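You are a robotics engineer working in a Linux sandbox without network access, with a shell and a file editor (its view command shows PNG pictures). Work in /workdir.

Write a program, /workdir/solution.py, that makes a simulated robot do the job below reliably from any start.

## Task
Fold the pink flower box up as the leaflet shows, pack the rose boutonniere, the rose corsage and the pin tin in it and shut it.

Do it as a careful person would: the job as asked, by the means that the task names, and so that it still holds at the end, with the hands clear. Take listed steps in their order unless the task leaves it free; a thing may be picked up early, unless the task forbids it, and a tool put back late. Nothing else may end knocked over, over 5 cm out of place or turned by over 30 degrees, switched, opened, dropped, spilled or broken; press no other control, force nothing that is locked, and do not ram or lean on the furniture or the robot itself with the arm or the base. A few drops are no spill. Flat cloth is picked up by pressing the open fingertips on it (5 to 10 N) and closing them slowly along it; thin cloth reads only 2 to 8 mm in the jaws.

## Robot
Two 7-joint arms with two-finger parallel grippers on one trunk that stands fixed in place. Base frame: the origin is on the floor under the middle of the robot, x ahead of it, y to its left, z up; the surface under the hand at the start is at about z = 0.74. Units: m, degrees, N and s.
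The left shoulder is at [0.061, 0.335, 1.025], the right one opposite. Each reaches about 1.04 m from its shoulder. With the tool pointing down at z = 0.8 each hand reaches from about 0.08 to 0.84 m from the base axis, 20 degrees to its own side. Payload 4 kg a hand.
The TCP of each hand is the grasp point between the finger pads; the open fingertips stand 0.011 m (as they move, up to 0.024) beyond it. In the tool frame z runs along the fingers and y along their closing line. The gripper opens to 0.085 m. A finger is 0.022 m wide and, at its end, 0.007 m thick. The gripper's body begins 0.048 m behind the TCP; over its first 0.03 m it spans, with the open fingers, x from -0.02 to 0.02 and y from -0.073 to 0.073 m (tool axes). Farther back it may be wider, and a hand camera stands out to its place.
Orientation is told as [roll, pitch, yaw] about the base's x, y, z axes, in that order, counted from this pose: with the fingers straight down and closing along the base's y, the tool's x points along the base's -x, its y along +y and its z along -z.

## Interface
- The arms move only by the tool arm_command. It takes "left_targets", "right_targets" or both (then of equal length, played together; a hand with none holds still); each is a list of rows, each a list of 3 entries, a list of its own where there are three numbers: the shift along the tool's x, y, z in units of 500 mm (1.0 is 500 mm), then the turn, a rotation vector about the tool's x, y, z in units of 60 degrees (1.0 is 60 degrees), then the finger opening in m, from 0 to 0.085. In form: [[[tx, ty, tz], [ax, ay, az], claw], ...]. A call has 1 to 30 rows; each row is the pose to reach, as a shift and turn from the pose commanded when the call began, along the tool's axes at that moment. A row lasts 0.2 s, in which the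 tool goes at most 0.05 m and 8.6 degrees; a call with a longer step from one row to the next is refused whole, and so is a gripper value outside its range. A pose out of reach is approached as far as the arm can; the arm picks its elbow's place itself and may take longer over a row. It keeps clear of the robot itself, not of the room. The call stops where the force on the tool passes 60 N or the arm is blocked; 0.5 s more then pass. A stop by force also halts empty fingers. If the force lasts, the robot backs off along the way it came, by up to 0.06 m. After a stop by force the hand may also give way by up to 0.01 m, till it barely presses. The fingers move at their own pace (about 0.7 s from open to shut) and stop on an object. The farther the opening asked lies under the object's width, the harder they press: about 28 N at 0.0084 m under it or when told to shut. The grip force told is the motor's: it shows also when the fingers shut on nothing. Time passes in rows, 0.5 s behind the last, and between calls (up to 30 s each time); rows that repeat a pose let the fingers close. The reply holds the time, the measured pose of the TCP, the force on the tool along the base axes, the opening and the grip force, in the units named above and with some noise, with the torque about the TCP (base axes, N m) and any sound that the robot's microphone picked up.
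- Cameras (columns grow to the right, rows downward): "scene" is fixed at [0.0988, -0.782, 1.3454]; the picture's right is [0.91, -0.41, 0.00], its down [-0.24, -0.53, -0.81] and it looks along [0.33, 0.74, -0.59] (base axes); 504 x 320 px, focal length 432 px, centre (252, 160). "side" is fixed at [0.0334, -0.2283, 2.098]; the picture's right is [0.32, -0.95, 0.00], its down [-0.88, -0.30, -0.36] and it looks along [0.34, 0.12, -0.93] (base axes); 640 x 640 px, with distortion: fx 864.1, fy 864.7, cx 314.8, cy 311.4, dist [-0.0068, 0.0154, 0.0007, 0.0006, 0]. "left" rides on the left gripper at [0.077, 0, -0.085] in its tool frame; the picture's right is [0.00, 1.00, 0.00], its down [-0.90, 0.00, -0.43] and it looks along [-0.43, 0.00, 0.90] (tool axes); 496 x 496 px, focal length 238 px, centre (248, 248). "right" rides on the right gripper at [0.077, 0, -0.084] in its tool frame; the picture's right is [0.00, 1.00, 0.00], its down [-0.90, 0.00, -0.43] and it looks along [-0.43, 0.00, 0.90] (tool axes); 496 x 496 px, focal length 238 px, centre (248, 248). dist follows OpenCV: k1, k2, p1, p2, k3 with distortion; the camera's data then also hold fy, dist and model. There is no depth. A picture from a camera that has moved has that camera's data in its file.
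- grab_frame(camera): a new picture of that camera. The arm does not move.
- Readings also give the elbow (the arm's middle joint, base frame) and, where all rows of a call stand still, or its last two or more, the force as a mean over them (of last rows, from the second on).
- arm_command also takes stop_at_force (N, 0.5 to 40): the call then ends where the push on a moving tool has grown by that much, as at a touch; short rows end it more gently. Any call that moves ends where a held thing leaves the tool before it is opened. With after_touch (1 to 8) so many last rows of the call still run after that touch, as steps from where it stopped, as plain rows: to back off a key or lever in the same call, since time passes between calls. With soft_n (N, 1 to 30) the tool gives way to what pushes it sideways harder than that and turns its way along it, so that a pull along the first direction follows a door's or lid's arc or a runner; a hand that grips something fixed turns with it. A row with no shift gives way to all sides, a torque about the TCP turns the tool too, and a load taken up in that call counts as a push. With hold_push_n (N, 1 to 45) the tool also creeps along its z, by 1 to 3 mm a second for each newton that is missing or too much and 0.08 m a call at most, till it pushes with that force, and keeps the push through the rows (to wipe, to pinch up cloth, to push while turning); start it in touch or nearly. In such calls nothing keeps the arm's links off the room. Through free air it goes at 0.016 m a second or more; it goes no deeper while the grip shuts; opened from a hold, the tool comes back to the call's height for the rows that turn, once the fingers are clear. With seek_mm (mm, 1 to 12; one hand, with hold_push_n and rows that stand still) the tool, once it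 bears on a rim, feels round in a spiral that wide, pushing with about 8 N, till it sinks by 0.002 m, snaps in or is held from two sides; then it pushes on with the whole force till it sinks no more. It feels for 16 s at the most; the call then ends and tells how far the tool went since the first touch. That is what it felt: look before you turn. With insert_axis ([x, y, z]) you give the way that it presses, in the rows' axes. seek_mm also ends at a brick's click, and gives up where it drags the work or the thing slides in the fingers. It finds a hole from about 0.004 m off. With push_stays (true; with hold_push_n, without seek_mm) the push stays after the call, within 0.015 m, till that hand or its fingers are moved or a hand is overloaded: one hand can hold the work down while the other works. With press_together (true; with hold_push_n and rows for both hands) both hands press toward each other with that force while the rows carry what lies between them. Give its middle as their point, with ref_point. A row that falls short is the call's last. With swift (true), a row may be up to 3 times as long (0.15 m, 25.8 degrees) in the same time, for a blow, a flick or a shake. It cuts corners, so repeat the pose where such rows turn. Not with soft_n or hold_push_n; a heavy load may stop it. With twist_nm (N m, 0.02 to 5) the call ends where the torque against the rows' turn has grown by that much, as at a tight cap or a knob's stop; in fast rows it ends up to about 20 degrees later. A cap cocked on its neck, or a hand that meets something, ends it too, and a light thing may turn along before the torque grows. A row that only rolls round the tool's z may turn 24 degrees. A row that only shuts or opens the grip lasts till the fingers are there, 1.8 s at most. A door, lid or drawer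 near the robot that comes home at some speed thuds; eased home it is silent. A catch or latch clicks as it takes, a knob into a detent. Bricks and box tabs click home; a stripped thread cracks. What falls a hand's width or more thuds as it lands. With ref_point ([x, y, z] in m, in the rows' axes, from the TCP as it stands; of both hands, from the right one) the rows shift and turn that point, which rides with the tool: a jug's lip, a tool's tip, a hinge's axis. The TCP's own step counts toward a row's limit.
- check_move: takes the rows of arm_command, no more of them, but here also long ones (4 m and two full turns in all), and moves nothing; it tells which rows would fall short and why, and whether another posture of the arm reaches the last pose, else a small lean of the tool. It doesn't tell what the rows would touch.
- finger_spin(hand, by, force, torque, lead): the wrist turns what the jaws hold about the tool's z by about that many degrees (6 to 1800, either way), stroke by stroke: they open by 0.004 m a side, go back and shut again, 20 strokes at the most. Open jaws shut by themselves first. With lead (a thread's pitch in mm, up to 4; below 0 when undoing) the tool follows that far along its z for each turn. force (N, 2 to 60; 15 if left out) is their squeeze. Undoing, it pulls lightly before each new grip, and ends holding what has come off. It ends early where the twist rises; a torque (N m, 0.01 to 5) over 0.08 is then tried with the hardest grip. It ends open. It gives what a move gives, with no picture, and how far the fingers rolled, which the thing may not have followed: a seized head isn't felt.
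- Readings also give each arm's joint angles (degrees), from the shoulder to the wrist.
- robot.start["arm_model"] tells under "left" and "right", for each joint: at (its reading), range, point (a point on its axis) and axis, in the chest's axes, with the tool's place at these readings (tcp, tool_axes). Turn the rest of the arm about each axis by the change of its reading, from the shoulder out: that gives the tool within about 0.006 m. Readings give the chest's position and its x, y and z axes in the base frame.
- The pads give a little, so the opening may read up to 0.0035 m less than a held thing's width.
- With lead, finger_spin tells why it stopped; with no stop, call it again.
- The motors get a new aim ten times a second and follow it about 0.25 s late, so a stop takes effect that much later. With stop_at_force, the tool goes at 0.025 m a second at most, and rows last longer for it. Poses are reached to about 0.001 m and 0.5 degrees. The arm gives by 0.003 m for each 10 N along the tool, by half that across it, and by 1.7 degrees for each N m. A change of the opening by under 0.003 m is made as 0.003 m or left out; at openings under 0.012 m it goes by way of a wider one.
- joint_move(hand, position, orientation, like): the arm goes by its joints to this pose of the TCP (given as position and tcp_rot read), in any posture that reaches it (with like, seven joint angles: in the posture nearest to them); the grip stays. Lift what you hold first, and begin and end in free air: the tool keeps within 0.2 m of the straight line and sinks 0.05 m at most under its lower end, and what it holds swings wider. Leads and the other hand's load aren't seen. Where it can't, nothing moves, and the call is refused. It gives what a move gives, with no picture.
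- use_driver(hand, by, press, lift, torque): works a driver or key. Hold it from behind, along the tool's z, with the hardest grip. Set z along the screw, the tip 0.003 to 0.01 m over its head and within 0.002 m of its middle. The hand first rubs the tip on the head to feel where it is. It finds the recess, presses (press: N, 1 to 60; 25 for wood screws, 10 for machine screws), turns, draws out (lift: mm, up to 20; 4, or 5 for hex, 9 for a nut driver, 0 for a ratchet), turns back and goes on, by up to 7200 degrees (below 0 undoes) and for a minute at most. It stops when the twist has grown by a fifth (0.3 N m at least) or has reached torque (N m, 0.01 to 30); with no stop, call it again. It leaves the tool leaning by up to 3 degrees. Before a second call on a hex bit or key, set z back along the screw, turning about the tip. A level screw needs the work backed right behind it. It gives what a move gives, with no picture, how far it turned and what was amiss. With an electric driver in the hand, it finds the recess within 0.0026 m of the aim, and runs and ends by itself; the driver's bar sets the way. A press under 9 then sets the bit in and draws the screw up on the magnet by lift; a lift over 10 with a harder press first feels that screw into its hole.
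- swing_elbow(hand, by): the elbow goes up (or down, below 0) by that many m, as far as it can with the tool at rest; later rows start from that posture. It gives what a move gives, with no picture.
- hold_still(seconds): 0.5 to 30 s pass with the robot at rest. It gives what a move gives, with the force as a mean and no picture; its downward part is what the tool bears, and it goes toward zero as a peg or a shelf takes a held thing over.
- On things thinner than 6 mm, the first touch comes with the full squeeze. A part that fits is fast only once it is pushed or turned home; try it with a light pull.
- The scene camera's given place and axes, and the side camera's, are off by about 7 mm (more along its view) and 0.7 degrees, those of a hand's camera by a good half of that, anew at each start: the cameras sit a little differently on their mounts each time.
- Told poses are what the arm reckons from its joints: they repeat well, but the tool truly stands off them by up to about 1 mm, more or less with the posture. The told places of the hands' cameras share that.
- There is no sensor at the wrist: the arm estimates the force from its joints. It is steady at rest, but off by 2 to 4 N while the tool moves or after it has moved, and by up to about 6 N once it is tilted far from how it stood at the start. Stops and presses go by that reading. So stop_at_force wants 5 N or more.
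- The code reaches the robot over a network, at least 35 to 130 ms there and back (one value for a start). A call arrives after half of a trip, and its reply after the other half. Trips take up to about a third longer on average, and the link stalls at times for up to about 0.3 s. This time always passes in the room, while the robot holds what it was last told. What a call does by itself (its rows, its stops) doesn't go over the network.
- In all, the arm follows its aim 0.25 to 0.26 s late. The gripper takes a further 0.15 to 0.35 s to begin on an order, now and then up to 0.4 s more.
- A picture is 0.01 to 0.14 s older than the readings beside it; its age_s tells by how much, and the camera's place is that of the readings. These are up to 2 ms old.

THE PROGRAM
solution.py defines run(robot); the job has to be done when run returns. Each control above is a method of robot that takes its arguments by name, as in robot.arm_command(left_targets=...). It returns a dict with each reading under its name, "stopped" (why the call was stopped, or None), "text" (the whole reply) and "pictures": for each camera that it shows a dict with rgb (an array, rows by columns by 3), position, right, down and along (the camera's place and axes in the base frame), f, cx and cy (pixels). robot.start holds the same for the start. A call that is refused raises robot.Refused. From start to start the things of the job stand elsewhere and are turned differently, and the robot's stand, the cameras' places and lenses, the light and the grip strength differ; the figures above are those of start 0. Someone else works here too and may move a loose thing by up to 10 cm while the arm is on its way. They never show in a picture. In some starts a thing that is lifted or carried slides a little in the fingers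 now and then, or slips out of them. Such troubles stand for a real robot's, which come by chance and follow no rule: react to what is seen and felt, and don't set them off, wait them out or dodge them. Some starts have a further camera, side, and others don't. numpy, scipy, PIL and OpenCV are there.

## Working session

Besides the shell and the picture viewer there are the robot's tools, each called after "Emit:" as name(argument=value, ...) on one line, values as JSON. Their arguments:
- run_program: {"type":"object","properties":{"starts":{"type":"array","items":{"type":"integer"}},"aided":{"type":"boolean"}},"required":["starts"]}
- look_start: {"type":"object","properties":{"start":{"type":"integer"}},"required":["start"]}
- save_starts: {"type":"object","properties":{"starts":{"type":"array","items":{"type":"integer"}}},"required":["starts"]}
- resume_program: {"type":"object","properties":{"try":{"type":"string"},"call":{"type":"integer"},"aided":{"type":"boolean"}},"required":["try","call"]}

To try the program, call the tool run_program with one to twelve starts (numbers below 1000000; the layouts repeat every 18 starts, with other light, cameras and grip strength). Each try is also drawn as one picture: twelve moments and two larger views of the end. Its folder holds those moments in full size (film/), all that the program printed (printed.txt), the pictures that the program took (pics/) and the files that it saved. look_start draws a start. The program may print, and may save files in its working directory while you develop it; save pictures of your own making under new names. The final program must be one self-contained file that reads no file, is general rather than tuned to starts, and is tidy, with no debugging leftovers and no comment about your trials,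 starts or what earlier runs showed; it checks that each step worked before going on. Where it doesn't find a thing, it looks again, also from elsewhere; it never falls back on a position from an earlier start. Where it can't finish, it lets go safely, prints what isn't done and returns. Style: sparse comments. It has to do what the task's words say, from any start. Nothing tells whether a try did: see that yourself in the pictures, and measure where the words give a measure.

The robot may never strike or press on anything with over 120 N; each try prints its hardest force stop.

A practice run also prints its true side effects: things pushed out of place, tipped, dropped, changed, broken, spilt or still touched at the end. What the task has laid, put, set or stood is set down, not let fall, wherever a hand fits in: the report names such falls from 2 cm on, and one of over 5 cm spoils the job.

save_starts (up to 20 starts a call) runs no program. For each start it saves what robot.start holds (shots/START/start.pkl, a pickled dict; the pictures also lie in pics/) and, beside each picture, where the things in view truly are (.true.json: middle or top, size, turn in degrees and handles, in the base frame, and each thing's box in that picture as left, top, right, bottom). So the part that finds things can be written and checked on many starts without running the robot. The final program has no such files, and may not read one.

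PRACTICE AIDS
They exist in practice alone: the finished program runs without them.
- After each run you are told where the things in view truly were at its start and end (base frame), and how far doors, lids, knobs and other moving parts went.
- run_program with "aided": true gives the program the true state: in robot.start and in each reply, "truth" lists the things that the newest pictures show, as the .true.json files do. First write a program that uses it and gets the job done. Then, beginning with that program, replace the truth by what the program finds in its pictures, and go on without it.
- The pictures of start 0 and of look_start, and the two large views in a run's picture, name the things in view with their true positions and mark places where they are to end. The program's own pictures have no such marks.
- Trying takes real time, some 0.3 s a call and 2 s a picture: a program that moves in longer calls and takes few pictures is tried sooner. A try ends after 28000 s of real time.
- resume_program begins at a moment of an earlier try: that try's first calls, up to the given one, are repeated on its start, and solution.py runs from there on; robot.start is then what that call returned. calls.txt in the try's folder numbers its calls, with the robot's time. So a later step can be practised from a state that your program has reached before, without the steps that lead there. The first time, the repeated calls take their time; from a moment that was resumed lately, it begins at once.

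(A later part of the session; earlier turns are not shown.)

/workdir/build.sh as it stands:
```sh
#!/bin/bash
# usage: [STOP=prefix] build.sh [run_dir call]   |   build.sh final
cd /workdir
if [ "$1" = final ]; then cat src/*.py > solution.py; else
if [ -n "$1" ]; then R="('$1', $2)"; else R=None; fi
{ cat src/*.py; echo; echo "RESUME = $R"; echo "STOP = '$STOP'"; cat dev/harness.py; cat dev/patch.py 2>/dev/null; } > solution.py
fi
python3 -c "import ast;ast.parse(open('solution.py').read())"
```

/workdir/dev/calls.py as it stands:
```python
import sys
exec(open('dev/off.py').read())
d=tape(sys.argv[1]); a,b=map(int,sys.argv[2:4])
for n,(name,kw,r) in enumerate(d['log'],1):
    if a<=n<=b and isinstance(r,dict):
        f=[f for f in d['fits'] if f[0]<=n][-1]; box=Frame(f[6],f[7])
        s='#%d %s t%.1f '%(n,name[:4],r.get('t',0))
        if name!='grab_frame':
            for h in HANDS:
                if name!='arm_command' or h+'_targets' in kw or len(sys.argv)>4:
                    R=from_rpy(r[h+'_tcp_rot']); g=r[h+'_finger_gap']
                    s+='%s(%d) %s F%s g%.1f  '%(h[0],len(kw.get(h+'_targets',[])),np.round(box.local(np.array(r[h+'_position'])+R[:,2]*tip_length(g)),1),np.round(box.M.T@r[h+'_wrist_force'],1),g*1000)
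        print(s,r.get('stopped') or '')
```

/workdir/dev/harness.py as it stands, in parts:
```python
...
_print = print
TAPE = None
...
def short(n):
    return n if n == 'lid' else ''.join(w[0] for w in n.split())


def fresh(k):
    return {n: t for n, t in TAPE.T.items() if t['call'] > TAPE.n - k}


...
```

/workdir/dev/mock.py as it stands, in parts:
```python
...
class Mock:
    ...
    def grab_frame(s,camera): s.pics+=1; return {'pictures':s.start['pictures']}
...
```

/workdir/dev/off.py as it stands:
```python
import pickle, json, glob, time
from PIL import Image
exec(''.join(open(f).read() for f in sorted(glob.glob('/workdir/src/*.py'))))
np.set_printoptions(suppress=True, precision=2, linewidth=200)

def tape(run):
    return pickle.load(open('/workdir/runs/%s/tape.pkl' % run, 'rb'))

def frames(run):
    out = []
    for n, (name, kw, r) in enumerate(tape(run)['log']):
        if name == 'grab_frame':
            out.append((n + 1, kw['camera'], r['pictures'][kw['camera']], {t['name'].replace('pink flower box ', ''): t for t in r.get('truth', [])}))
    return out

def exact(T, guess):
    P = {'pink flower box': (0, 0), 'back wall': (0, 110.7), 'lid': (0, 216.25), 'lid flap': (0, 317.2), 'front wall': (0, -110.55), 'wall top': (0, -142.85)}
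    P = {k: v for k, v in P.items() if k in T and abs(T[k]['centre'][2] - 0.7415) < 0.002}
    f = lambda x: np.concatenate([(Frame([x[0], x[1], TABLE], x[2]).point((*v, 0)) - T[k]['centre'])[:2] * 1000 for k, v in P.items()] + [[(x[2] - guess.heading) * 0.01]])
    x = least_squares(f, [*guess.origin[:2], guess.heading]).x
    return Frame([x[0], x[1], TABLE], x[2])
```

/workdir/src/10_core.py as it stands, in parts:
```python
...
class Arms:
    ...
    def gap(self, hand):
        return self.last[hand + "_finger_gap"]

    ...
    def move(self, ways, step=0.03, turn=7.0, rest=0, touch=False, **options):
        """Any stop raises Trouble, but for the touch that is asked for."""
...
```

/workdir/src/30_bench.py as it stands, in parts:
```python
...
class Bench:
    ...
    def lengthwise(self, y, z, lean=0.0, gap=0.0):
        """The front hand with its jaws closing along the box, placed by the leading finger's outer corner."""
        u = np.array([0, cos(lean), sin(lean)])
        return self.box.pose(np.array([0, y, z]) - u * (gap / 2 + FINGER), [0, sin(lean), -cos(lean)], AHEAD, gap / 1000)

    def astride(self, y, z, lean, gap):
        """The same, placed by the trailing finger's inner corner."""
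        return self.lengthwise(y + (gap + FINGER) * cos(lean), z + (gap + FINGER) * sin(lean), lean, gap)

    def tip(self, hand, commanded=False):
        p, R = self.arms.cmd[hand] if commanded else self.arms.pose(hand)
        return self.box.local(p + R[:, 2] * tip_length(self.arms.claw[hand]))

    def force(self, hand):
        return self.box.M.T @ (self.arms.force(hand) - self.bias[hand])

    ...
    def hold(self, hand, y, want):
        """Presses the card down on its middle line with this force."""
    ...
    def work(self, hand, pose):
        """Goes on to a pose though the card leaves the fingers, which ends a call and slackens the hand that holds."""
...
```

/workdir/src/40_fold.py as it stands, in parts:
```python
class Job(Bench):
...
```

Emit:
run_program(starts=[0,2,4,9,11,14,16,17], aided=true)

```text
start 0: the program ran to its end; ended at 675 s after 394 calls; force stops 0; side effects: none; picture: runs/035_start0/film.png
truly, at the start (base frame, m): pink flower box middle [0.463, -0.114, 0.741], turned -14.0 degrees; rose boutonniere middle [0.449, -0.391, 0.753], turned 7.0 degrees; pink flower box inside top [0.464, -0.113, 0.743], turned -14.0 degrees; rose corsage middle [0.588, 0.284, 0.755], turned 21.0 degrees; pin tin middle [0.357, -0.377, 0.75], turned -62.0 degrees; pink flower box left lid wing middle [0.414, 0.124, 0.741], turned to 0.0 degrees (shut 90.0, open 0.0); pink flower box lid middle [0.515, 0.096, 0.741], turned to 0.0 degrees (shut 90.0, open 0.0); pink flower box left back ear middle [0.377, 0.018, 0.741], turned to 0.0 degrees (shut 90.0, open 0.0); pink flower box back wall middle [0.49, -0.007, 0.741], turned to -0.0 degrees (shut 90.0, open 0.0); pink flower box lid flap middle [0.539, 0.194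, 0.741], turned to 0.0 degrees (shut 90.0, open 0.0); pink flower box right lid wing middle [0.617, 0.074, 0.741], turned to 0.0 degrees (shut 90.0, open 0.0); pink flower box inner wall middle [0.421, -0.284, 0.741], turned to -0.0 degrees (shut 90.0, open 0.0); pink flower box wall top middle [0.429, -0.253, 0.741], turned to -0.0 degrees (shut 90.0, open 0.0); pink flower box right back ear middle [0.601, -0.037, 0.741], turned to 0.0 degrees (shut 90.0, open 0.0); pink flower box front wall middle [0.437, -0.222, 0.741], turned to -0.0 degrees (shut 90.0, open 0.0); pink flower box left side middle [0.351, -0.086, 0.741], turned to -0.0 degrees (shut 90.0, open 0.0)
truly, at the end (base frame, m): pink flower box middle [0.44, -0.058, 0.741], turned -1.0 degrees; rose boutonniere middle [0.449, -0.391, 0.753], turned 7.0 degrees; pink flower box inside top [0.44, -0.056, 0.743], turned -1.0 degrees; rose corsage middle [0.588, 0.284, 0.755], turned 21.0 degrees; pin tin middle [0.357, -0.377, 0.75], turned -62.0 degrees; pink flower box left back ear middle [0.383, 0.025, 0.772], turned to 82.2 degrees (shut 90.0, open 0.0); pink flower box inner wall middle [0.439, -0.149, 0.804], turned to 71.3 degrees (shut 90.0, open 0.0); pink flower box right back ear middle [0.502, 0.024, 0.773], turned to 82.3 degrees (shut 90.0, open 0.0); pink flower box wall top middle [0.439, -0.175, 0.79], turned to 37.0 degrees (shut 90.0, open 0.0); pink flower box left side middle [0.352, -0.056, 0.771], turned to 86.8 degrees (shut 90.0, open 0.0); pink flower box right side middle [0.53, -0.059, 0.771], turned to 84.6 degrees (shut 90.0, open 0.0); pink flower box back wall middle [0.442, 0.053, 0.742], turned to 0.0 degrees (shut 90.0, open 0.0); pink flower box front wall middle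 [0.439, -0.157, 0.764], turned to 51.5 degrees (shut 90.0, open 0.0); pink flower box right front ear middle [0.499, -0.14, 0.773], turned to 83.1 degrees (shut 90.0, open 0.0); pink flower box left front ear middle [0.38, -0.138, 0.772], turned to 84.8 degrees (shut 90.0, open 0.0); pink flower box lid middle [0.443, 0.159, 0.742], turned to -0.0 degrees (shut 90.0, open 0.0)
truly, parts that move: pink flower box left lid wing turns from 90 (shut) to 0 (open) degrees: 0 at the start, 0 to 0 on the way, 0 at the end; pink flower box lid turns from 90 (shut) to 0 (open) degrees: 0 at the start, -0.3 to 0 on the way, -0 at the end; pink flower box left back ear turns from 90 (shut) to 0 (open) degrees: 0 at the start, -27.9 to 141.8 on the way, 82.2 at the end; pink flower box back wall turns from 90 (shut) to 0 (open) degrees: -0 at the start, -0 to 0.3 on the way, 0 at the end; pink flower box lid flap turns from 90 (shut) to 0 (open) degrees: 0 at the start, 0 to 0 on the way, 0 at the end; pink flower box right lid wing turns from 90 (shut) to 0 (open) degrees: 0 at the start, 0 to 0 on the way, 0 at the end; pink flower box inner wall turns from 90 (shut) to 0 (open) degrees: -0 at the start, -0 to 120.2 on the way, 71.3 at the end; pink flower box wall top turns from 90 (shut) to 0 (open) degrees: -0 at the start, -0 to 70.9 on the way, 37 at the end
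#230 Trouble in locking the front wall: the card hasn't stayed as it was folded
#282 Trouble in locking the front wall: the card hasn't stayed as it was folded
#336 Trouble in locking the front wall: the card hasn't stayed as it was folded
#390 Trouble in locking the front wall: the card hasn't stayed as it was folded
#394 Not done: locking the front wall, creasing the back wall, folding a lid wing, folding the lid flap, standing the box on its floor,

start 2: the program ran to its end; ended at 685 s after 400 calls; force stops 0; side effects: none; picture: runs/035_start2/film.png
truly, at the start (base frame, m): pink flower box middle [0.525, 0.008, 0.741], turned -142.0 degrees; rose boutonniere middle [0.529, -0.336, 0.753], turned 21.0 degrees; pink flower box inside top [0.526, 0.006, 0.743], turned -142.0 degrees; rose corsage middle [0.582, 0.376, 0.755], turned -154.0 degrees; pin tin middle [0.44, -0.34, 0.75], turned 4.0 degrees; pink flower box left front ear middle [0.55, 0.163, 0.741], turned to -0.0 degrees (shut 90.0, open 0.0); pink flower box wall top middle [0.437, 0.121, 0.741], turned to -0.0 degrees (shut 90.0, open 0.0); pink flower box front wall middle [0.457, 0.095, 0.741], turned to -0.0 degrees (shut 90.0, open 0.0); pink flower box inner wall middle [0.417, 0.146, 0.741], turned to -0.0 degrees (shut 90.0, open 0.0); pink flower box left side middle [0.616, 0.079, 0.741], turned to -0.0 degrees (shut 90.0, open 0.0); pink flower box right lid wing middle [0.577, -0.23, 0.741], turned to 0.0 degrees (shut 90.0, open 0.0); pink flower box right back ear middle [0.5, -0.148, 0.741], turned to 0.0 degrees (shut 90.0, open 0.0); pink flower box right front ear middle [0.367, 0.022, 0.741], turned to -0.0 degrees (shut 90.0, open 0.0); pink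 flower box right side middle [0.433, -0.063, 0.741], turned to -0.0 degrees (shut 90.0, open 0.0); pink flower box lid middle [0.658, -0.163, 0.741], turned to 0.0 degrees (shut 90.0, open 0.0); pink flower box left back ear middle [0.682, -0.006, 0.741], turned to 0.0 degrees (shut 90.0, open 0.0)
truly, at the end (base frame, m): pink flower box middle [0.449, 0.081, 0.741], turned -177.0 degrees; rose boutonniere middle [0.529, -0.336, 0.753], turned 21.0 degrees; pink flower box inside top [0.449, 0.079, 0.743], turned -177.0 degrees; rose corsage middle [0.582, 0.376, 0.755], turned -154.0 degrees; pin tin middle [0.44, -0.34, 0.75], turned 4.0 degrees; pink flower box right back ear middle [0.393, -0.004, 0.773], turned to 82.5 degrees (shut 90.0, open 0.0); pink flower box left back ear middle [0.514, 0.002, 0.773], turned to 83.0 degrees (shut 90.0, open 0.0); pink flower box inner wall middle [0.445, 0.171, 0.802], turned to 67.2 degrees (shut 90.0, open 0.0); pink flower box wall top middle [0.443, 0.198, 0.79], turned to 43.9 degrees (shut 90.0, open 0.0); pink flower box right side middle [0.36, 0.076, 0.771], turned to 84.7 degrees (shut 90.0, open 0.0); pink flower box left side middle [0.539, 0.085, 0.771], turned to 84.4 degrees (shut 90.0, open 0.0); pink flower box back wall middle [0.455, -0.03, 0.742], turned to 0.0 degrees (shut 90.0, open 0.0); pink flower box front wall middle [0.444, 0.181, 0.764], turned to 50.7 degrees (shut 90.0, open 0.0); pink flower box left front ear middle [0.505, 0.165, 0.773], turned to 82.7 degrees (shut 90.0, open 0.0); pink flower box right front ear middle [0.385, 0.159, 0.773], turned to 82.9 degrees (shut 90.0, open 0.0); pink flower box lid middle [0.46, -0.135, 0.742], turned to -0.0 degrees (shut 90.0, open 0.0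)
truly, parts that move: pink flower box left front ear turns from 90 (shut) to 0 (open) degrees: -0 at the start, -17.6 to 140.9 on the way, 82.7 at the end; pink flower box wall top turns from 90 (shut) to 0 (open) degrees: -0 at the start, -0 to 84.4 on the way, 43.9 at the end; pink flower box front wall turns from 90 (shut) to 0 (open) degrees: -0 at the start, -0 to 91.3 on the way, 50.7 at the end; pink flower box inner wall turns from 90 (shut) to 0 (open) degrees: -0 at the start, -0 to 113.4 on the way, 67.2 at the end; pink flower box left side turns from 90 (shut) to 0 (open) degrees: -0 at the start, -0 to 142.7 on the way, 84.4 at the end; pink flower box right lid wing turns from 90 (shut) to 0 (open) degrees: 0 at the start, 0 to 0 on the way, 0 at the end; pink flower box right back ear turns from 90 (shut) to 0 (open) degrees: 0 at the start, -19.7 to 142.3 on the way, 82.5 at the end; pink flower box right front ear turns from 90 (shut) to 0 (open) degrees: -0 at the start, -19.7 to 140.6 on the way, 82.9 at the end
#236 Trouble in locking the front wall: the card hasn't stayed as it was folded
#292 Trouble in locking the front wall: the card hasn't stayed as it was folded
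#346 Trouble in locking the front wall: the card hasn't stayed as it was folded
#396 Trouble in locking the front wall: the card hasn't stayed as it was folded
#400 Not done: locking the front wall, creasing the back wall, folding a lid wing, folding the lid flap, standing the box on its floor,

start 4: the program ran to its end; ended at 824 s after 446 calls; force stops 0; side effects: boutonniere broken; picture: runs/035_start4/film.png
truly, at the start (base frame, m): pink flower box middle [0.4, -0.045, 0.741], turned -1.0 degrees; rose boutonniere middle [0.478, -0.348, 0.753], turned 6.0 degrees; pink flower box inside top [0.4, -0.044, 0.743], turned -1.0 degrees; rose corsage middle [0.573, 0.391, 0.755], turned 154.0 degrees; pin tin middle [0.27, -0.434, 0.75], turned -97.0 degrees; pink flower box back wall middle [0.403, 0.065, 0.741], turned to -0.0 degrees (shut 90.0, open 0.0); pink flower box right back ear middle [0.518, 0.059, 0.741], turned to 0.0 degrees (shut 90.0, open 0.0); pink flower box lid middle [0.406, 0.171, 0.741], turned to 0.0 degrees (shut 90.0, open 0.0); pink flower box right lid wing middle [0.51, 0.172, 0.741], turned to 0.0 degrees (shut 90.0, open 0.0); pink flower box right side middle [0.516, -0.048, 0.741], turned to -0.0 degrees (shut 90.0, open 0.0); pink flower box inner wall middle [0.396, -0.22, 0.741], turned to -0.0 degrees (shut 90.0, open 0.0); flower box leaflet middle [0.719, 0.076, 0.873], turned -93.0 degrees; pink flower box left back ear middle [0.288, 0.065, 0.741], turned to 0.0 degrees (shut 90.0, open 0.0); pink flower box wall top middle [0.397, -0.188, 0.741], turned to -0.0 degrees (shut 90.0, open 0.0); pink flower box left lid wing middle [0.301, 0.177, 0.741], turned to 0.0 degrees (shut 90.0,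 open 0.0); pink flower box left side middle [0.285, -0.042, 0.741], turned to -0.0 degrees (shut 90.0, open 0.0)
truly, at the end (base frame, m): pink flower box middle [0.397, -0.01, 0.741], turned 1.0 degrees; rose boutonniere middle [0.432, -0.034, 0.756], turned -90.0 degrees; pink flower box inside top [0.397, -0.008, 0.743], turned 1.0 degrees; rose corsage middle [0.375, -0.029, 0.758], turned 93.0 degrees; pin tin middle [0.41, 0.034, 0.753], turned -160.0 degrees; pink flower box wall top middle [0.398, -0.088, 0.8], turned to 83.2 degrees (shut 90.0, open 0.0); pink flower box lid flap middle [0.398, -0.08, 0.779], turned to 88.9 degrees (shut 90.0, open 0.0); pink flower box front wall middle [0.398, -0.092, 0.771], turned to 89.5 degrees (shut 90.0, open 0.0); pink flower box inner wall middle [0.398, -0.085, 0.772], turned to 96.0 degrees (shut 90.0, open 0.0); pink flower box left front ear middle [0.34, -0.089, 0.771], turned to 89.6 degrees (shut 90.0, open 0.0); pink flower box right front ear middle [0.455, -0.088, 0.771], turned to 89.6 degrees (shut 90.0, open 0.0); pink flower box lid middle [0.397, -0.003, 0.802], turned to 90.7 degrees (shut 90.0, open 0.0); pink flower box left lid wing middle [0.314, -0.008, 0.779], turned to 88.1 degrees (shut 90.0, open 0.0); pink flower box right lid wing middle [0.479, -0.006, 0.779], turned to 88.1 degrees (shut 90.0, open 0.0); pink flower box left side middle [0.31, -0.011, 0.771], turned to 89.1 degrees (shut 90.0, open 0.0); pink flower box right side middle [0.484, -0.009, 0.771], turned to 89.1 degrees (shut 90.0, open 0.0)
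truly, parts that move: pink flower box back wall turns from 90 (shut) to 0 (open) degrees: -0 at the start, -0 to 90.4 on the way, 87.7 at the end; pink flower box right back ear turns from 90 (shut) to 0 (open) degrees: 0 at the start, -17.8 to 140.8 on the way, 89.4 at the end; pink flower box lid turns from 90 (shut) to 0 (open) degrees: 0 at the start, -0.4 to 90.7 on the way, 90.7 at the end; pink flower box right lid wing turns from 90 (shut) to 0 (open) degrees: 0 at the start, 0 to 148 on the way, 88.1 at the end; pink flower box right side turns from 90 (shut) to 0 (open) degrees: -0 at the start, -0 to 142.8 on the way, 89.1 at the end; pink flower box inner wall turns from 90 (shut) to 0 (open) degrees: -0 at the start, -0 to 109.6 on the way, 96 at the end; pink flower box left back ear turns from 90 (shut) to 0 (open) degrees: 0 at the start, -27.9 to 143.2 on the way, 89.4 at the end; pink flower box wall top turns from 90 (shut) to 0 (open) degrees: -0 at the start, -0 to 97.3 on the way, 83.2 at the end
#367    items bout [ 34. -25.  16.] t3 cors [181. 407.  15.] t0 in [-131. -414.   10.] t0
#391    items bout [ 38. -23.  16.] t3 cors [-20. -17.  18.] t0 in [-126. -413.   10.] t0
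#419    items bout [ 35. -26.  16.] t3 cors [-23. -19.  18.] t0 in [13. 43. 13.] t0
#446    items bout [ 36. -16.  16.] t3 cors [-21. -10.  18.] t0 in [15. 52. 13.] t0
#446 The box is folded, packed and shut.

start 9: the program ran to its end; ended at 639 s after 370 calls; force stops 0; side effects: none; picture: runs/035_start9/film.png
truly, at the start (base frame, m): pink flower box middle [0.34, -0.202, 0.741], turned -13.0 degrees; rose boutonniere middle [0.489, -0.494, 0.753], turned -27.0 degrees; pink flower box inside top [0.34, -0.2, 0.743], turned -13.0 degrees; rose corsage middle [0.322, 0.243, 0.755], turned 139.0 degrees; pin tin middle [0.586, -0.463, 0.75], turned 84.0 degrees; pink flower box lid middle [0.39, 0.009, 0.741], turned to 0.0 degrees (shut 90.0, open 0.0); pink flower box back wall middle [0.365, -0.094, 0.741], turned to -0.0 degrees (shut 90.0, open 0.0); pink flower box left lid wing middle [0.289, 0.036, 0.741], turned to 0.0 degrees (shut 90.0, open 0.0); pink flower box right lid wing middle [0.492, -0.012, 0.741], turned to 0.0 degrees (shut 90.0, open 0.0); pink flower box lid flap middle [0.413, 0.107, 0.741], turned to 0.0 degrees (shut 90.0, open 0.0); pink flower box left back ear middle [0.252, -0.07, 0.741], turned to 0.0 degrees (shut 90.0, open 0.0); pink flower box right back ear middle [0.477, -0.123, 0.741], turned to 0.0 degrees (shut 90.0, open 0.0); pink flower box left side middle [0.227, -0.175, 0.741], turned to -0.0 degrees (shut 90.0, open 0.0); pink flower box right side middle [0.453, -0.228, 0.741], turned to -0.0 degrees (shut 90.0, open 0.0); pink flower box right front ear middle [0.428, -0.333, 0.741], turned to -0.0 degrees (shut 90.0, open 0.0); pink flower box inner wall middle [0.3, -0.372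, 0.741], turned to -0.0 degrees (shut 90.0, open 0.0)
truly, at the end (base frame, m): pink flower box middle [0.392, -0.088, 0.741], turned -8.0 degrees; rose boutonniere middle [0.489, -0.494, 0.753], turned -27.0 degrees; pink flower box inside top [0.393, -0.086, 0.743], turned -8.0 degrees; rose corsage middle [0.319, 0.245, 0.755], turned 143.0 degrees; pin tin middle [0.586, -0.463, 0.75], turned 84.0 degrees; pink flower box left back ear middle [0.345, 0.001, 0.772], turned to 82.4 degrees (shut 90.0, open 0.0); pink flower box right back ear middle [0.463, -0.015, 0.773], turned to 81.9 degrees (shut 90.0, open 0.0); pink flower box inner wall middle [0.38, -0.178, 0.803], turned to 67.5 degrees (shut 90.0, open 0.0); pink flower box wall top middle [0.376, -0.204, 0.79], turned to 41.1 degrees (shut 90.0, open 0.0); pink flower box left side middle [0.305, -0.076, 0.771], turned to 86.7 degrees (shut 90.0, open 0.0); pink flower box right side middle [0.481, -0.1, 0.771], turned to 85.1 degrees (shut 90.0, open 0.0); pink flower box back wall middle [0.408, 0.022, 0.741], turned to 0.0 degrees (shut 90.0, open 0.0); pink flower box front wall middle [0.379, -0.187, 0.764], turned to 51.5 degrees (shut 90.0, open 0.0); pink flower box right front ear middle [0.44, -0.177, 0.773], turned to 83.5 degrees (shut 90.0, open 0.0); pink flower box left front ear middle [0.323, -0.16, 0.772], turned to 84.7 degrees (shut 90.0, open 0.0); pink flower box lid middle [0.422, 0.126, 0.741], turned to -0.0 degrees (shut 90.0, open 0.0)
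truly, parts that move: pink flower box lid turns from 90 (shut) to 0 (open) degrees: 0 at the start, -0.3 to 0 on the way, -0 at the end; pink flower box back wall turns from 90 (shut) to 0 (open) degrees: -0 at the start, -0 to 0.3 on the way, 0 at the end; pink flower box left lid wing turns from 90 (shut) to 0 (open) degrees: 0 at the start, 0 to 0.1 on the way, 0 at the end; pink flower box right lid wing turns from 90 (shut) to 0 (open) degrees: 0 at the start, 0 to 0 on the way, 0 at the end; pink flower box lid flap turns from 90 (shut) to 0 (open) degrees: 0 at the start, 0 to 0 on the way, 0 at the end; pink flower box left back ear turns from 90 (shut) to 0 (open) degrees: 0 at the start, -27.9 to 141.8 on the way, 82.4 at the end; pink flower box right back ear turns from 90 (shut) to 0 (open) degrees: 0 at the start, -21.2 to 141 on the way, 81.9 at the end; pink flower box left side turns from 90 (shut) to 0 (open) degrees: -0 at the start, -0 to 146.8 on the way, 86.7 at the end
#239 Trouble in locking the front wall: the card hasn't stayed as it was folded
#294 Trouble in locking the front wall: the card hasn't stayed as it was folded
#312 Trouble in locking the front wall: the box isn't seen where it should be
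#366 Trouble in locking the front wall: the card hasn't stayed as it was folded
#370 Not done: locking the front wall, creasing the back wall, folding a lid wing, folding the lid flap, standing the box on its floor,

start 11: the program ran to its end; ended at 679 s after 390 calls; force stops 0; side effects: none; picture: runs/035_start11/film.png
truly, at the start (base frame, m): pink flower box middle [0.562, -0.049, 0.741], turned 9.0 degrees; rose boutonniere middle [0.561, -0.289, 0.753], turned -17.0 degrees; pink flower box inside top [0.562, -0.047, 0.743], turned 9.0 degrees; rose corsage middle [0.566, 0.363, 0.755], turned 153.0 degrees; pin tin middle [0.578, -0.418, 0.75], turned 82.0 degrees; pink flower box lid middle [0.53, 0.165, 0.741], turned to 0.0 degrees (shut 90.0, open 0.0); pink flower box back wall middle [0.545, 0.061, 0.741], turned to -0.0 degrees (shut 90.0, open 0.0); pink flower box left lid wing middle [0.426, 0.152, 0.741], turned to 0.0 degrees (shut 90.0, open 0.0); pink flower box right lid wing middle [0.632, 0.184, 0.741], turned to 0.0 degrees (shut 90.0, open 0.0); pink flower box left back ear middle [0.432, 0.04, 0.741], turned to 0.0 degrees (shut 90.0, open 0.0); pink flower box lid flap middle [0.514, 0.265, 0.741], turned to 0.0 degrees (shut 90.0, open 0.0); pink flower box right back ear middle [0.66, 0.075, 0.741], turned to 0.0 degrees (shut 90.0, open 0.0); pink flower box left side middle [0.448, -0.066, 0.741], turned to -0.0 degrees (shut 90.0, open 0.0); pink flower box right side middle [0.677, -0.031, 0.741], turned to -0.0 degrees (shut 90.0, open 0.0); pink flower box left front ear middle [0.464, -0.173, 0.741], turned to -0.0 degrees (shut 90.0, open 0.0); pink flower box inner wall middle [0.589, -0.222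, 0.741], turned to -0.0 degrees (shut 90.0, open 0.0)
truly, at the end (base frame, m): pink flower box middle [0.449, -0.056, 0.741], turned -2.0 degrees; rose boutonniere middle [0.561, -0.289, 0.753], turned -17.0 degrees; pink flower box inside top [0.449, -0.055, 0.743], turned -2.0 degrees; rose corsage middle [0.566, 0.363, 0.755], turned 153.0 degrees; pin tin middle [0.578, -0.418, 0.75], turned 82.0 degrees; pink flower box left back ear middle [0.392, 0.027, 0.772], turned to 83.1 degrees (shut 90.0, open 0.0); pink flower box right back ear middle [0.512, 0.024, 0.773], turned to 81.7 degrees (shut 90.0, open 0.0); pink flower box inner wall middle [0.446, -0.147, 0.804], turned to 68.7 degrees (shut 90.0, open 0.0); pink flower box wall top middle [0.445, -0.174, 0.79], turned to 39.6 degrees (shut 90.0, open 0.0); pink flower box left side middle [0.36, -0.054, 0.771], turned to 86.2 degrees (shut 90.0, open 0.0); pink flower box right side middle [0.538, -0.059, 0.771], turned to 84.1 degrees (shut 90.0, open 0.0); pink flower box back wall middle [0.452, 0.055, 0.742], turned to 0.0 degrees (shut 90.0, open 0.0); pink flower box front wall middle [0.446, -0.156, 0.764], turned to 51.1 degrees (shut 90.0, open 0.0); pink flower box right front ear middle [0.507, -0.14, 0.773], turned to 82.6 degrees (shut 90.0, open 0.0); pink flower box left front ear middle [0.387, -0.136, 0.772], turned to 84.2 degrees (shut 90.0, open 0.0); pink flower box lid middle [0.455, 0.16, 0.742], turned to -0.0 degrees (shut 90.0, open 0.0)
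truly, parts that move: pink flower box lid turns from 90 (shut) to 0 (open) degrees: 0 at the start, -0.3 to 0 on the way, -0 at the end; pink flower box back wall turns from 90 (shut) to 0 (open) degrees: -0 at the start, -0 to 0.3 on the way, 0 at the end; pink flower box left lid wing turns from 90 (shut) to 0 (open) degrees: 0 at the start, 0 to 0 on the way, -0 at the end; pink flower box right lid wing turns from 90 (shut) to 0 (open) degrees: 0 at the start, 0 to 0 on the way, 0 at the end; pink flower box left back ear turns from 90 (shut) to 0 (open) degrees: 0 at the start, -26.5 to 143.3 on the way, 83.1 at the end; pink flower box lid flap turns from 90 (shut) to 0 (open) degrees: 0 at the start, 0 to 0 on the way, 0 at the end; pink flower box right back ear turns from 90 (shut) to 0 (open) degrees: 0 at the start, -16.5 to 141.6 on the way, 81.7 at the end; pink flower box left side turns from 90 (shut) to 0 (open) degrees: -0 at the start, -0.1 to 146 on the way, 86.2 at the end
#219 Trouble in locking the front wall: stopped in row 3 (right hand): the held thing left the tool; the commanded pose is now the meas
#271 Trouble in locking the front wall: the card hasn't stayed as it was folded
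#329 Trouble in locking the front wall: the card hasn't stayed as it was folded
#386 Trouble in locking the front wall: the card hasn't stayed as it was folded
#390 Not done: locking the front wall, creasing the back wall, folding a lid wing, folding the lid flap, standing the box on its floor,

start 14: the program ran to its end; ended at 664 s after 355 calls; force stops 1, the hardest at 60 N; side effects: none; picture: runs/035_start14/film.png
truly, at the start (base frame, m): pink flower box middle [0.579, -0.064, 0.741], turned 23.0 degrees; rose boutonniere middle [0.45, -0.332, 0.753], turned -33.0 degrees; pink flower box inside top [0.578, -0.063, 0.743], turned 23.0 degrees; rose corsage middle [0.554, 0.435, 0.755], turned 76.0 degrees; pin tin middle [0.627, -0.435, 0.75], turned -116.0 degrees; pink flower box back wall middle [0.534, 0.037, 0.741], turned to -0.0 degrees (shut 90.0, open 0.0); pink flower box lid middle [0.493, 0.134, 0.741], turned to 0.0 degrees (shut 90.0, open 0.0); pink flower box right back ear middle [0.642, 0.08, 0.741], turned to 0.0 degrees (shut 90.0, open 0.0); pink flower box right lid wing middle [0.587, 0.179, 0.741], turned to 0.0 degrees (shut 90.0, open 0.0); pink flower box left back ear middle [0.43, -0.011, 0.741], turned to 0.0 degrees (shut 90.0, open 0.0); pink flower box left lid wing middle [0.395, 0.096, 0.741], turned to 0.0 degrees (shut 90.0, open 0.0); pink flower box lid flap middle [0.452, 0.227, 0.741], turned to 0.0 degrees (shut 90.0, open 0.0); pink flower box left front ear middle [0.515, -0.209, 0.741], turned to -0.0 degrees (shut 90.0, open 0.0); pink flower box right side middle [0.685, -0.018, 0.741], turned to -0.0 degrees (shut 90.0, open 0.0); pink flower box left side middle [0.472, -0.11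, 0.741], turned to -0.0 degrees (shut 90.0, open 0.0); pink flower box wall top middle [0.635, -0.196, 0.741], turned to -0.0 degrees (shut 90.0, open 0.0)
truly, at the end (base frame, m): pink flower box middle [0.457, -0.078, 0.741], turned -21.0 degrees; rose boutonniere middle [0.45, -0.332, 0.753], turned -33.0 degrees; pink flower box inside top [0.458, -0.076, 0.743], turned -21.0 degrees; rose corsage middle [0.554, 0.435, 0.755], turned 76.0 degrees; pin tin middle [0.627, -0.435, 0.75], turned -116.0 degrees; pink flower box inner wall middle [0.425, -0.165, 0.806], turned to 71.1 degrees (shut 90.0, open 0.0); pink flower box wall top middle [0.416, -0.188, 0.791], turned to 31.2 degrees (shut 90.0, open 0.0); pink flower box right front ear middle [0.485, -0.176, 0.773], turned to 83.2 degrees (shut 90.0, open 0.0); pink flower box left front ear middle [0.374, -0.133, 0.772], turned to 84.7 degrees (shut 90.0, open 0.0); pink flower box front wall middle [0.422, -0.171, 0.764], turned to 51.6 degrees (shut 90.0, open 0.0); pink flower box right back ear middle [0.543, -0.022, 0.773], turned to 82.1 degrees (shut 90.0, open 0.0); pink flower box left back ear middle [0.431, 0.02, 0.772], turned to 81.5 degrees (shut 90.0, open 0.0); pink flower box right side middle [0.541, -0.109, 0.771], turned to 84.7 degrees (shut 90.0, open 0.0); pink flower box left side middle [0.375, -0.047, 0.771], turned to 86.6 degrees (shut 90.0, open 0.0); pink flower box back wall middle [0.496, 0.026, 0.743], turned to 2.4 degrees (shut 90.0, open 0.0); pink flower box lid middle [0.534, 0.124, 0.744], turned to -2.3 degrees (shut 90.0, open 0.0)
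truly, parts that move: pink flower box back wall turns from 90 (shut) to 0 (open) degrees: -0 at the start, -0 to 18.7 on the way, 2.4 at the end; pink flower box lid turns from 90 (shut) to 0 (open) degrees: 0 at the start, -2.4 to 0 on the way, -2.3 at the end; pink flower box right back ear turns from 90 (shut) to 0 (open) degrees: 0 at the start, -18.9 to 142.1 on the way, 82.1 at the end; pink flower box right lid wing turns from 90 (shut) to 0 (open) degrees: 0 at the start, 0 to 0 on the way, 0 at the end; pink flower box left back ear turns from 90 (shut) to 0 (open) degrees: 0 at the start, -27.7 to 141.4 on the way, 81.5 at the end; pink flower box left lid wing turns from 90 (shut) to 0 (open) degrees: 0 at the start, 0 to 0.1 on the way, 0 at the end; pink flower box lid flap turns from 90 (shut) to 0 (open) degrees: 0 at the start, 0 to 0.1 on the way, 0 at the end; pink flower box left front ear turns from 90 (shut) to 0 (open) degrees: -0 at the start, -27.7 to 142 on the way, 84.7 at the end
#218 Trouble in locking the front wall: stopped in row 12 (left hand): the force on the tool passed its limit at 60 N (the readings are
#254 Trouble in locking the front wall: stopped in row 2 (right hand): the held thing left the tool; the commanded pose is now the meas
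#309 Trouble in locking the front wall: the card hasn't stayed as it was folded
#351 Trouble in locking the front wall: stopped in row 3 (right hand): the held thing left the tool; the commanded pose is now the meas
#355 Not done: locking the front wall, creasing the back wall, folding a lid wing, folding the lid flap, standing the box on its floor,

start 16: the program ran to its end; ended at 1052 s after 584 calls; force stops 0; side effects: boutonniere broken; corsage broken; corsage is still touched; picture: runs/035_start16/film.png
truly, at the start (base frame, m): pink flower box middle [0.527, 0.234, 0.741], turned 153.0 degrees; rose boutonniere middle [0.594, -0.198, 0.753], turned 19.0 degrees; pink flower box inside top [0.527, 0.232, 0.743], turned 153.0 degrees; rose corsage middle [0.446, 0.52, 0.755], turned -28.0 degrees; pin tin middle [0.499, -0.212, 0.75], turned 31.0 degrees; pink flower box right front ear middle [0.473, 0.382, 0.741], turned to -0.0 degrees (shut 90.0, open 0.0); pink flower box wall top middle [0.592, 0.361, 0.741], turned to -0.0 degrees (shut 90.0, open 0.0); pink flower box front wall middle [0.577, 0.333, 0.741], turned to -0.0 degrees (shut 90.0, open 0.0); pink flower box inner wall middle [0.606, 0.39, 0.741], turned to -0.0 degrees (shut 90.0, open 0.0); pink flower box right side middle [0.424, 0.286, 0.741], turned to -0.0 degrees (shut 90.0, open 0.0); pink flower box left front ear middle [0.679, 0.278, 0.741], turned to -0.0 degrees (shut 90.0, open 0.0); pink flower box lid flap middle [0.384, -0.049, 0.741], turned to 0.0 degrees (shut 90.0, open 0.0); pink flower box left lid wing middle [0.521, -0.01, 0.741], turned to 0.0 degrees (shut 90.0, open 0.0); pink flower box right back ear middle [0.376, 0.19,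 0.741], turned to 0.0 degrees (shut 90.0, open 0.0); pink flower box left side middle [0.631, 0.181, 0.741], turned to -0.0 degrees (shut 90.0, open 0.0); pink flower box lid middle [0.43, 0.041, 0.741], turned to 0.0 degrees (shut 90.0, open 0.0)
truly, at the end (base frame, m): pink flower box middle [0.508, 0.313, 0.741], turned 166.0 degrees; rose boutonniere middle [0.545, 0.328, 0.756], turned 76.0 degrees; pink flower box inside top [0.508, 0.311, 0.743], turned 166.0 degrees; rose corsage middle [0.53, 0.409, 1.016], turned 81.0 degrees; pin tin middle [0.506, 0.263, 0.753], turned 62.0 degrees; pink flower box lid flap middle [0.484, 0.217, 0.944], turned to 75.7 degrees (shut 90.0, open 0.0); pink flower box wall top middle [0.527, 0.389, 0.8], turned to 88.6 degrees (shut 90.0, open 0.0); pink flower box front wall middle [0.528, 0.392, 0.771], turned to 89.5 degrees (shut 90.0, open 0.0); pink flower box inner wall middle [0.526, 0.385, 0.771], turned to 90.7 degrees (shut 90.0, open 0.0); pink flower box right front ear middle [0.471, 0.403, 0.771], turned to 89.6 degrees (shut 90.0, open 0.0); pink flower box left front ear middle [0.583, 0.375, 0.771], turned to 89.6 degrees (shut 90.0, open 0.0); pink flower box right lid wing middle [0.404, 0.237, 0.865], turned to 87.5 degrees (shut 90.0, open 0.0); pink flower box left lid wing middle [0.565, 0.196, 0.865], turned to 85.9 degrees (shut 90.0, open 0.0); pink flower box lid middle [0.479, 0.195, 0.861], turned to 40.9 degrees (shut 90.0, open 0.0); pink flower box right side middle [0.424, 0.334, 0.771], turned to 89.1 degrees (shut 90.0, open 0.0); pink flower box left side middle [0.593, 0.291, 0.771], turned to 89.1 degrees (shut 90.0, open 0.0)
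truly, parts that move: pink flower box right front ear turns from 90 (shut) to 0 (open) degrees: -0 at the start, -27.9 to 142.6 on the way, 89.6 at the end; pink flower box wall top turns from 90 (shut) to 0 (open) degrees: -0 at the start, -0 to 96.7 on the way, 88.6 at the end; pink flower box front wall turns from 90 (shut) to 0 (open) degrees: -0 at the start, -0.1 to 91.2 on the way, 89.5 at the end; pink flower box inner wall turns from 90 (shut) to 0 (open) degrees: -0 at the start, -0 to 109.5 on the way, 90.7 at the end; pink flower box right side turns from 90 (shut) to 0 (open) degrees: -0 at the start, -0 to 146.8 on the way, 89.1 at the end; pink flower box left front ear turns from 90 (shut) to 0 (open) degrees: -0 at the start, -18.2 to 141.3 on the way, 89.6 at the end; pink flower box lid flap turns from 90 (shut) to 0 (open) degrees: 0 at the start, 0 to 143.2 on the way, 75.7 at the end; pink flower box left lid wing turns from 90 (shut) to 0 (open) degrees: 0 at the start, 0 to 145.8 on the way, 85.9 at the end
#284 Trouble in folding a lid wing: the card hasn't stayed as it was folded
#421    items bout [ 35. -26.  16.] t3 cors [-101. -362.   15.] t0 in [117. 339.  10.] t0
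#445    items bout [ 36. -27.  16.] t3 cors [ -8. -19. 132.] t6 in [117. 338.  10.] t0
#469    items bout [ 35. -25.  16.] t3 cors [ -84. -196.  370.] t20 in [13. 43. 13.] t0
#474 Trouble in shutting the lid: the box isn't seen where it should be
#508 Trouble in shutting the lid: the lid hasn't stayed shut
#541 Trouble in shutting the lid: the lid hasn't stayed shut
#582 Trouble in shutting the lid: the lid hasn't stayed shut
#582    items bout [ 35. -84.  16.] t3 cors [   1. -134.  211.] t19 in [ 12. -11.  13.] t0
#584 Not done: shutting the lid

start 17: the program ran to its end; ended at 891 s after 521 calls; force stops 0; side effects: corsage was dropped, not set down; rose corsage was let fall 8 cm into its place; picture: runs/035_start17/film.png
truly, at the start (base frame, m): pink flower box middle [0.61, 0.078, 0.741], turned -174.0 degrees; rose boutonniere middle [0.724, -0.297, 0.753], turned -3.0 degrees; pink flower box inside top [0.61, 0.077, 0.743], turned -174.0 degrees; rose corsage middle [0.718, 0.47, 0.755], turned -47.0 degrees; pin tin middle [0.8, -0.382, 0.75], turned 141.0 degrees; pink flower box right lid wing middle [0.528, -0.151, 0.741], turned to 0.0 degrees (shut 90.0, open 0.0); pink flower box lid middle [0.632, -0.137, 0.741], turned to 0.0 degrees (shut 90.0, open 0.0); pink flower box lid flap middle [0.642, -0.237, 0.741], turned to 0.0 degrees (shut 90.0, open 0.0); pink flower box right back ear middle [0.506, -0.041, 0.741], turned to 0.0 degrees (shut 90.0, open 0.0); pink flower box back wall middle [0.621, -0.032, 0.741], turned to -0.0 degrees (shut 90.0, open 0.0); pink flower box right front ear middle [0.484, 0.174, 0.741], turned to -0.0 degrees (shut 90.0, open 0.0); pink flower box left lid wing middle [0.736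, -0.13, 0.741], turned to 0.0 degrees (shut 90.0, open 0.0); pink flower box right side middle [0.495, 0.066, 0.741], turned to -0.0 degrees (shut 90.0, open 0.0); pink flower box front wall middle [0.598, 0.189, 0.741], turned to -0.0 degrees (shut 90.0, open 0.0); pink flower box wall top middle [0.595, 0.221, 0.741], turned to -0.0 degrees (shut 90.0, open 0.0); pink flower box inner wall middle [0.592, 0.252, 0.741], turned to -0.0 degrees (shut 90.0, open 0.0)
truly, at the end (base frame, m): pink flower box middle [0.497, 0.065, 0.741], turned -177.0 degrees; rose boutonniere middle [0.528, 0.087, 0.756], turned 94.0 degrees; pink flower box inside top [0.497, 0.063, 0.743], turned -177.0 degrees; rose corsage middle [0.552, 0.082, 0.76], turned -104.0 degrees; pin tin middle [0.8, -0.382, 0.75], turned 141.0 degrees; pink flower box lid flap middle [0.508, -0.175, 0.899], turned to 62.5 degrees (shut 90.0, open 0.0); pink flower box right lid wing middle [0.421, -0.114, 0.846], turned to 83.7 degrees (shut 90.0, open 0.0); pink flower box lid middle [0.506, -0.121, 0.827], turned to -0.1 degrees (shut 90.0, open 0.0); pink flower box left lid wing middle [0.589, -0.106, 0.846], turned to 85.7 degrees (shut 90.0, open 0.0); pink flower box wall top middle [0.494, 0.143, 0.8], turned to 82.5 degrees (shut 90.0, open 0.0); pink flower box right front ear middle [0.436, 0.14, 0.771], turned to 89.6 degrees (shut 90.0, open 0.0); pink flower box inner wall middle [0.494, 0.139, 0.772], turned to 96.7 degrees (shut 90.0, open 0.0); pink flower box front wall middle [0.493, 0.146, 0.771], turned to 89.6 degrees (shut 90.0, open 0.0); pink flower box left front ear middle [0.551, 0.145, 0.771], turned to 89.6 degrees (shut 90.0, open 0.0); pink flower box right side middle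 [0.41, 0.061, 0.771], turned to 88.8 degrees (shut 90.0, open 0.0); pink flower box right back ear middle [0.443, -0.019, 0.771], turned to 84.9 degrees (shut 90.0, open 0.0)
truly, parts that move: pink flower box right lid wing turns from 90 (shut) to 0 (open) degrees: 0 at the start, 0 to 142.4 on the way, 83.7 at the end; pink flower box lid turns from 90 (shut) to 0 (open) degrees: 0 at the start, -0.4 to 0.9 on the way, -0.1 at the end; pink flower box lid flap turns from 90 (shut) to 0 (open) degrees: 0 at the start, 0 to 111 on the way, 62.5 at the end; pink flower box right back ear turns from 90 (shut) to 0 (open) degrees: 0 at the start, -16.7 to 141.1 on the way, 84.9 at the end; pink flower box back wall turns from 90 (shut) to 0 (open) degrees: -0 at the start, -0 to 50.5 on the way, 39.3 at the end; pink flower box right front ear turns from 90 (shut) to 0 (open) degrees: -0 at the start, -16.7 to 140.5 on the way, 89.6 at the end; pink flower box left lid wing turns from 90 (shut) to 0 (open) degrees: 0 at the start, 0 to 145.7 on the way, 85.7 at the end; pink flower box right side turns from 90 (shut) to 0 (open) degrees: -0 at the start, -0 to 142.4 on the way, 88.8 at the end
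#235 Trouble in locking the front wall: the card hasn't stayed as it was folded
#443    items bout [ 33. -23.  16.] t3 cors [ 242. -397.   15.] t0 in [284. 458.  10.] t0
#458 Trouble in packing the rose corsage: stopped in row 18 (left hand): the held thing left the tool; the commanded pose is now the me
#481 Trouble in packing the rose corsage: the rose corsage isn't to be seen
#501 Trouble in packing the rose corsage: the rose corsage isn't to be seen
#521 Trouble in packing the rose corsage: the rose corsage isn't to be seen
#521    items bout [ 32. -20.  16.] t3 cors [ 56. -13.  20.] t168 in [281. 462.  10.] t0
#521 Not done: packing the rose corsage, packing the pin tin, shutting the lid
```

```bash
cd /workdir; for s in 0 2 4 9 11 14 16 17; do echo "== $s $(grep -n 'locking the front wall$\|packing.*[a-z]$\|shutting the lid$' runs/035_start$s/log.txt | grep ' t=' | cut -d: -f2 | cut -d' ' -f1 | tr '\n' ' ') | $(grep -h 'heard\|held thing' runs/035_start$s/log.txt | grep -v Trouble | awk '{print $1 $2 $3}' | head -8| tr '\n' ' ')"; done; grep -h " out " runs/035_start4/log.txt runs/035_start16/log.txt | awk '{printf "%s %s, ", $1,$3}'; python3 dev/calls.py 035_start0 195 222 | cut -c1-120
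```

```text
== 0 #191  | #200stoppedin #204stoppedin #208stoppedin #265stoppedin #317stoppedin #370stoppedin 
== 2 #199  | #212stoppedin #220stoppedin #269stoppedin #274stoppedin #324stoppedin #330stoppedin 
== 4 #189 #344 #367 #391 #419  | #200stoppedin #204stoppedin #214heard:click, 
== 9 #205  | #222stoppedin #274stoppedin #277stoppedin #346stoppedin #349stoppedin 
== 11 #196  | #213stoppedin #219stoppedin #301stoppedin #305stoppedin #312stoppedin #361stoppedin #368stoppedin 
== 14 #194  | #252stoppedin #253stoppedin #291stoppedin #345stoppedin #351stoppedin 
== 16 #196 #398 #421 #445 #469  | #209stoppedin #219heard:click, 
== 17 #197 #420 #443  | #206stoppedin #210stoppedin #214stoppedin #265stoppedin #277heard:click, #458stoppedin 
#68 39/9240, #71 90/3207, #92 0/9405, #95 0/3143, #103 0/283, #106 0/467, #113 0/274, #116 0/460, #135 0/610, #138 0/78, #145 0/921, #148 0/125, #187 0/13316, #189 0/15095, #221 0/4722, #224 0/2716, #248 0/12062, #251 0/9092, #269 0/3490, #272 0/58, #304 0/2962, #307 0/1377, #324 0/3067, #327 0/5057, #76 113/10273, #79 89/3522, #99 0/10389, #102 0/3392, #111 0/367, #114 0/582, #121 0/341, #124 0/539, #143 0/507, #146 0/60, #153 0/318, #156 0/26, #194 0/14723, #196 0/16905, #227 0/5521, #230 0/3210, #254 0/13117, #256 0/9834, #281 3665/3825, #284 0/67, #324 0/3852, #327 0/56, #358 0/2879, #361 0/1307, #378 0/2988, #381 0/4740, #195 arm_ t352.8 r(6) [ -0.2 -84.8  80.7] F[-0.3 -2.6 -3. ] g85.3   
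#196 arm_ t354.6 r(6) [  0.7 -64.   84.1] F[ 1.4 -3.9 -2.2] g85.3   
#197 arm_ t356.4 r(6) [ -0.5 -74.1  65.8] F[-0.1 -1.8 -1.3] g44.4   
#198 arm_ t358.3 r(7) [  0.4 -68.8  63.4] F[-0.1 -1.5 -0.2] g44.4   
#199 arm_ t359.7 r(4) [  0.3 -71.2  61.3] F[ 0.8 -1.3 -1.1] g39.1   
#200 arm_ t361.3 r(8) [  0.1 -68.1  60.4] F[ 1.8 -1.7  1.6] g38.3   stopped in row 3 (right hand): the held thing left t
#201 arm_ t362.2 l(2) [ 1.1 34.3  5.7] F[-0.9  2.2 26.3] g0.0   
#202 arm_ t364.0 r(6) [  0.5 -67.6  55.7] F[ 0.5 -2.2  6.7] g38.9   
#203 arm_ t365.4 r(4) [  0.4 -68.5  55.8] F[ 1.3 -0.9  8.1] g34.8   
#204 arm_ t367.0 r(8) [  0.5 -67.3  53.2] F[ 1.9 -1.9  5. ] g32.8   stopped in row 4 (right hand): the held thing left t
#205 arm_ t368.0 l(2) [ 1.  34.8  5.7] F[-0.7  3.7 27.2] g0.0   
#206 arm_ t369.6 r(5) [  0.3 -67.2  46.6] F[ 1.1 -0.3 10.6] g34.5   
#207 arm_ t370.9 r(4) [  0.3 -69.8  45.5] F[0.8 1.1 6.2] g27.3   
#208 arm_ t372.5 r(5) [  1.  -70.5  34.7] F[ 0.1 -1.1  0.3] g27.5   stopped in row 4 (right hand): the held thing left t
#209 arm_ t373.5 l(2) [ 0.9 34.7  6. ] F[ 0.1  3.4 27.6] g0.0   
#210 arm_ t374.9 r(4) [  1.1 -70.3  34.2] F[ 1.3 -2.7  6.1] g27.5   
#211 arm_ t376.4 r(5) [  0.8 -70.1  22.2] F[ 1.8 -3.8  6. ] g27.5   
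#212 arm_ t377.8 r(4) [  0.7 -70.3  22.2] F[ 1.8 -2.7  3.7] g27.5   
#213 arm_ t379.1 r(4) [  0.7 -74.   22. ] F[ 2.1 -2.1  3.2] g21.2   
#214 arm_ t380.5 r(4) [  0.4 -77.2  21.7] F[ 2.7  0.3 -3.6] g14.5   
#215 arm_ t381.9 r(4) [ -0.1 -79.2  24.4] F[-0.3 -1.2 -4.4] g10.7   
#216 arm_ t383.8 r(4) [  0.7 -80.1  25.6] F[-0.4  2.6 -3.3] g9.3   
#217 arm_ t385.9 r(5) [  0.7 -69.4  26.3] F[ 2.5 -3.9  0.2] g31.3   
#218 arm_ t387.2 r(3) [  0.1 -68.8  89.9] F[ 1.  -0.9 -0.3] g29.9   
#219 arm_ t389.6 r(6) [ -0.2 -68.8  89.4] F[ 0.9 -1.2 -0.4] g0.0   
#220 arm_ t393.3 r(16) [ -0.  -76.   68.3] F[-0.1 -0.5  3.8] g0.0   
#221 arm_ t394.7 r(4) [  0.2 -73.8  66.4] F[-3.1  2.9 14.2] g0.0   
#222 arm_ t395.8 r(3) [ -0.  -72.3  65.3] F[ 0.7  1.8 11.8] g0.0   
```

```bash
cd /workdir && cat > dev/patch.py <<'E'


def lock_front(self):
    A, F = self.arms, self.front
    self.hold(self.back, 35, (0, 4, 25))
    A.clicks = 0
    A.move({F: [self.lengthwise(-160, 180, 20), self.lengthwise(-170, 130, 45)]})
    def show(tag):
        TAPE.grab_frame(camera=self.back)
        T = fresh(1)
        _print(tag, np.round(self.tip(F), 1), np.round(self.box.M.T @ A.force(F)), '%.1f' % (A.gap(F) * 1000), *['%s=%.0f' % (short(n), T[n]['now']) for n in ('front wall', 'wall top', 'inner wall') if n in T], A.clicks)
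    for point in ((-165, 60, 60, 85), (-128, 38, 60, 85), (-105, 44, 60, 85), (-84, 47, 60, 85), (-84, 47, 60, 44), (-84, 47, 45, 44),
                  (-84, 47, 45, 38), (-84, 46, 25, 38), (-84, 46, 25, 33), (-84, 42, 8, 33), (-84, 42, 8, 27), (-84, 32, 0, 27),
                  (-84, 20, 0, 28), (-84, 22, 0, 28), (-84, 21, 0, 20), (-84, 24, 0, 14), (-84, 26, 0, 10), (-84, 26, 0, 2),
                  (-84, 22, 0, 2), (-84, 18, 0, 2), (-84, 15, 0, 2), (-84, 20, 0, 2), (-84, 20, 0, 30)):
        self.work(F, self.astride(*point))
        if point[0] == -84:
            show(point)
    raise SystemExit


Job.lock_front = lock_front
E
./build.sh 035_start0 191
```

```text
(no output)
```

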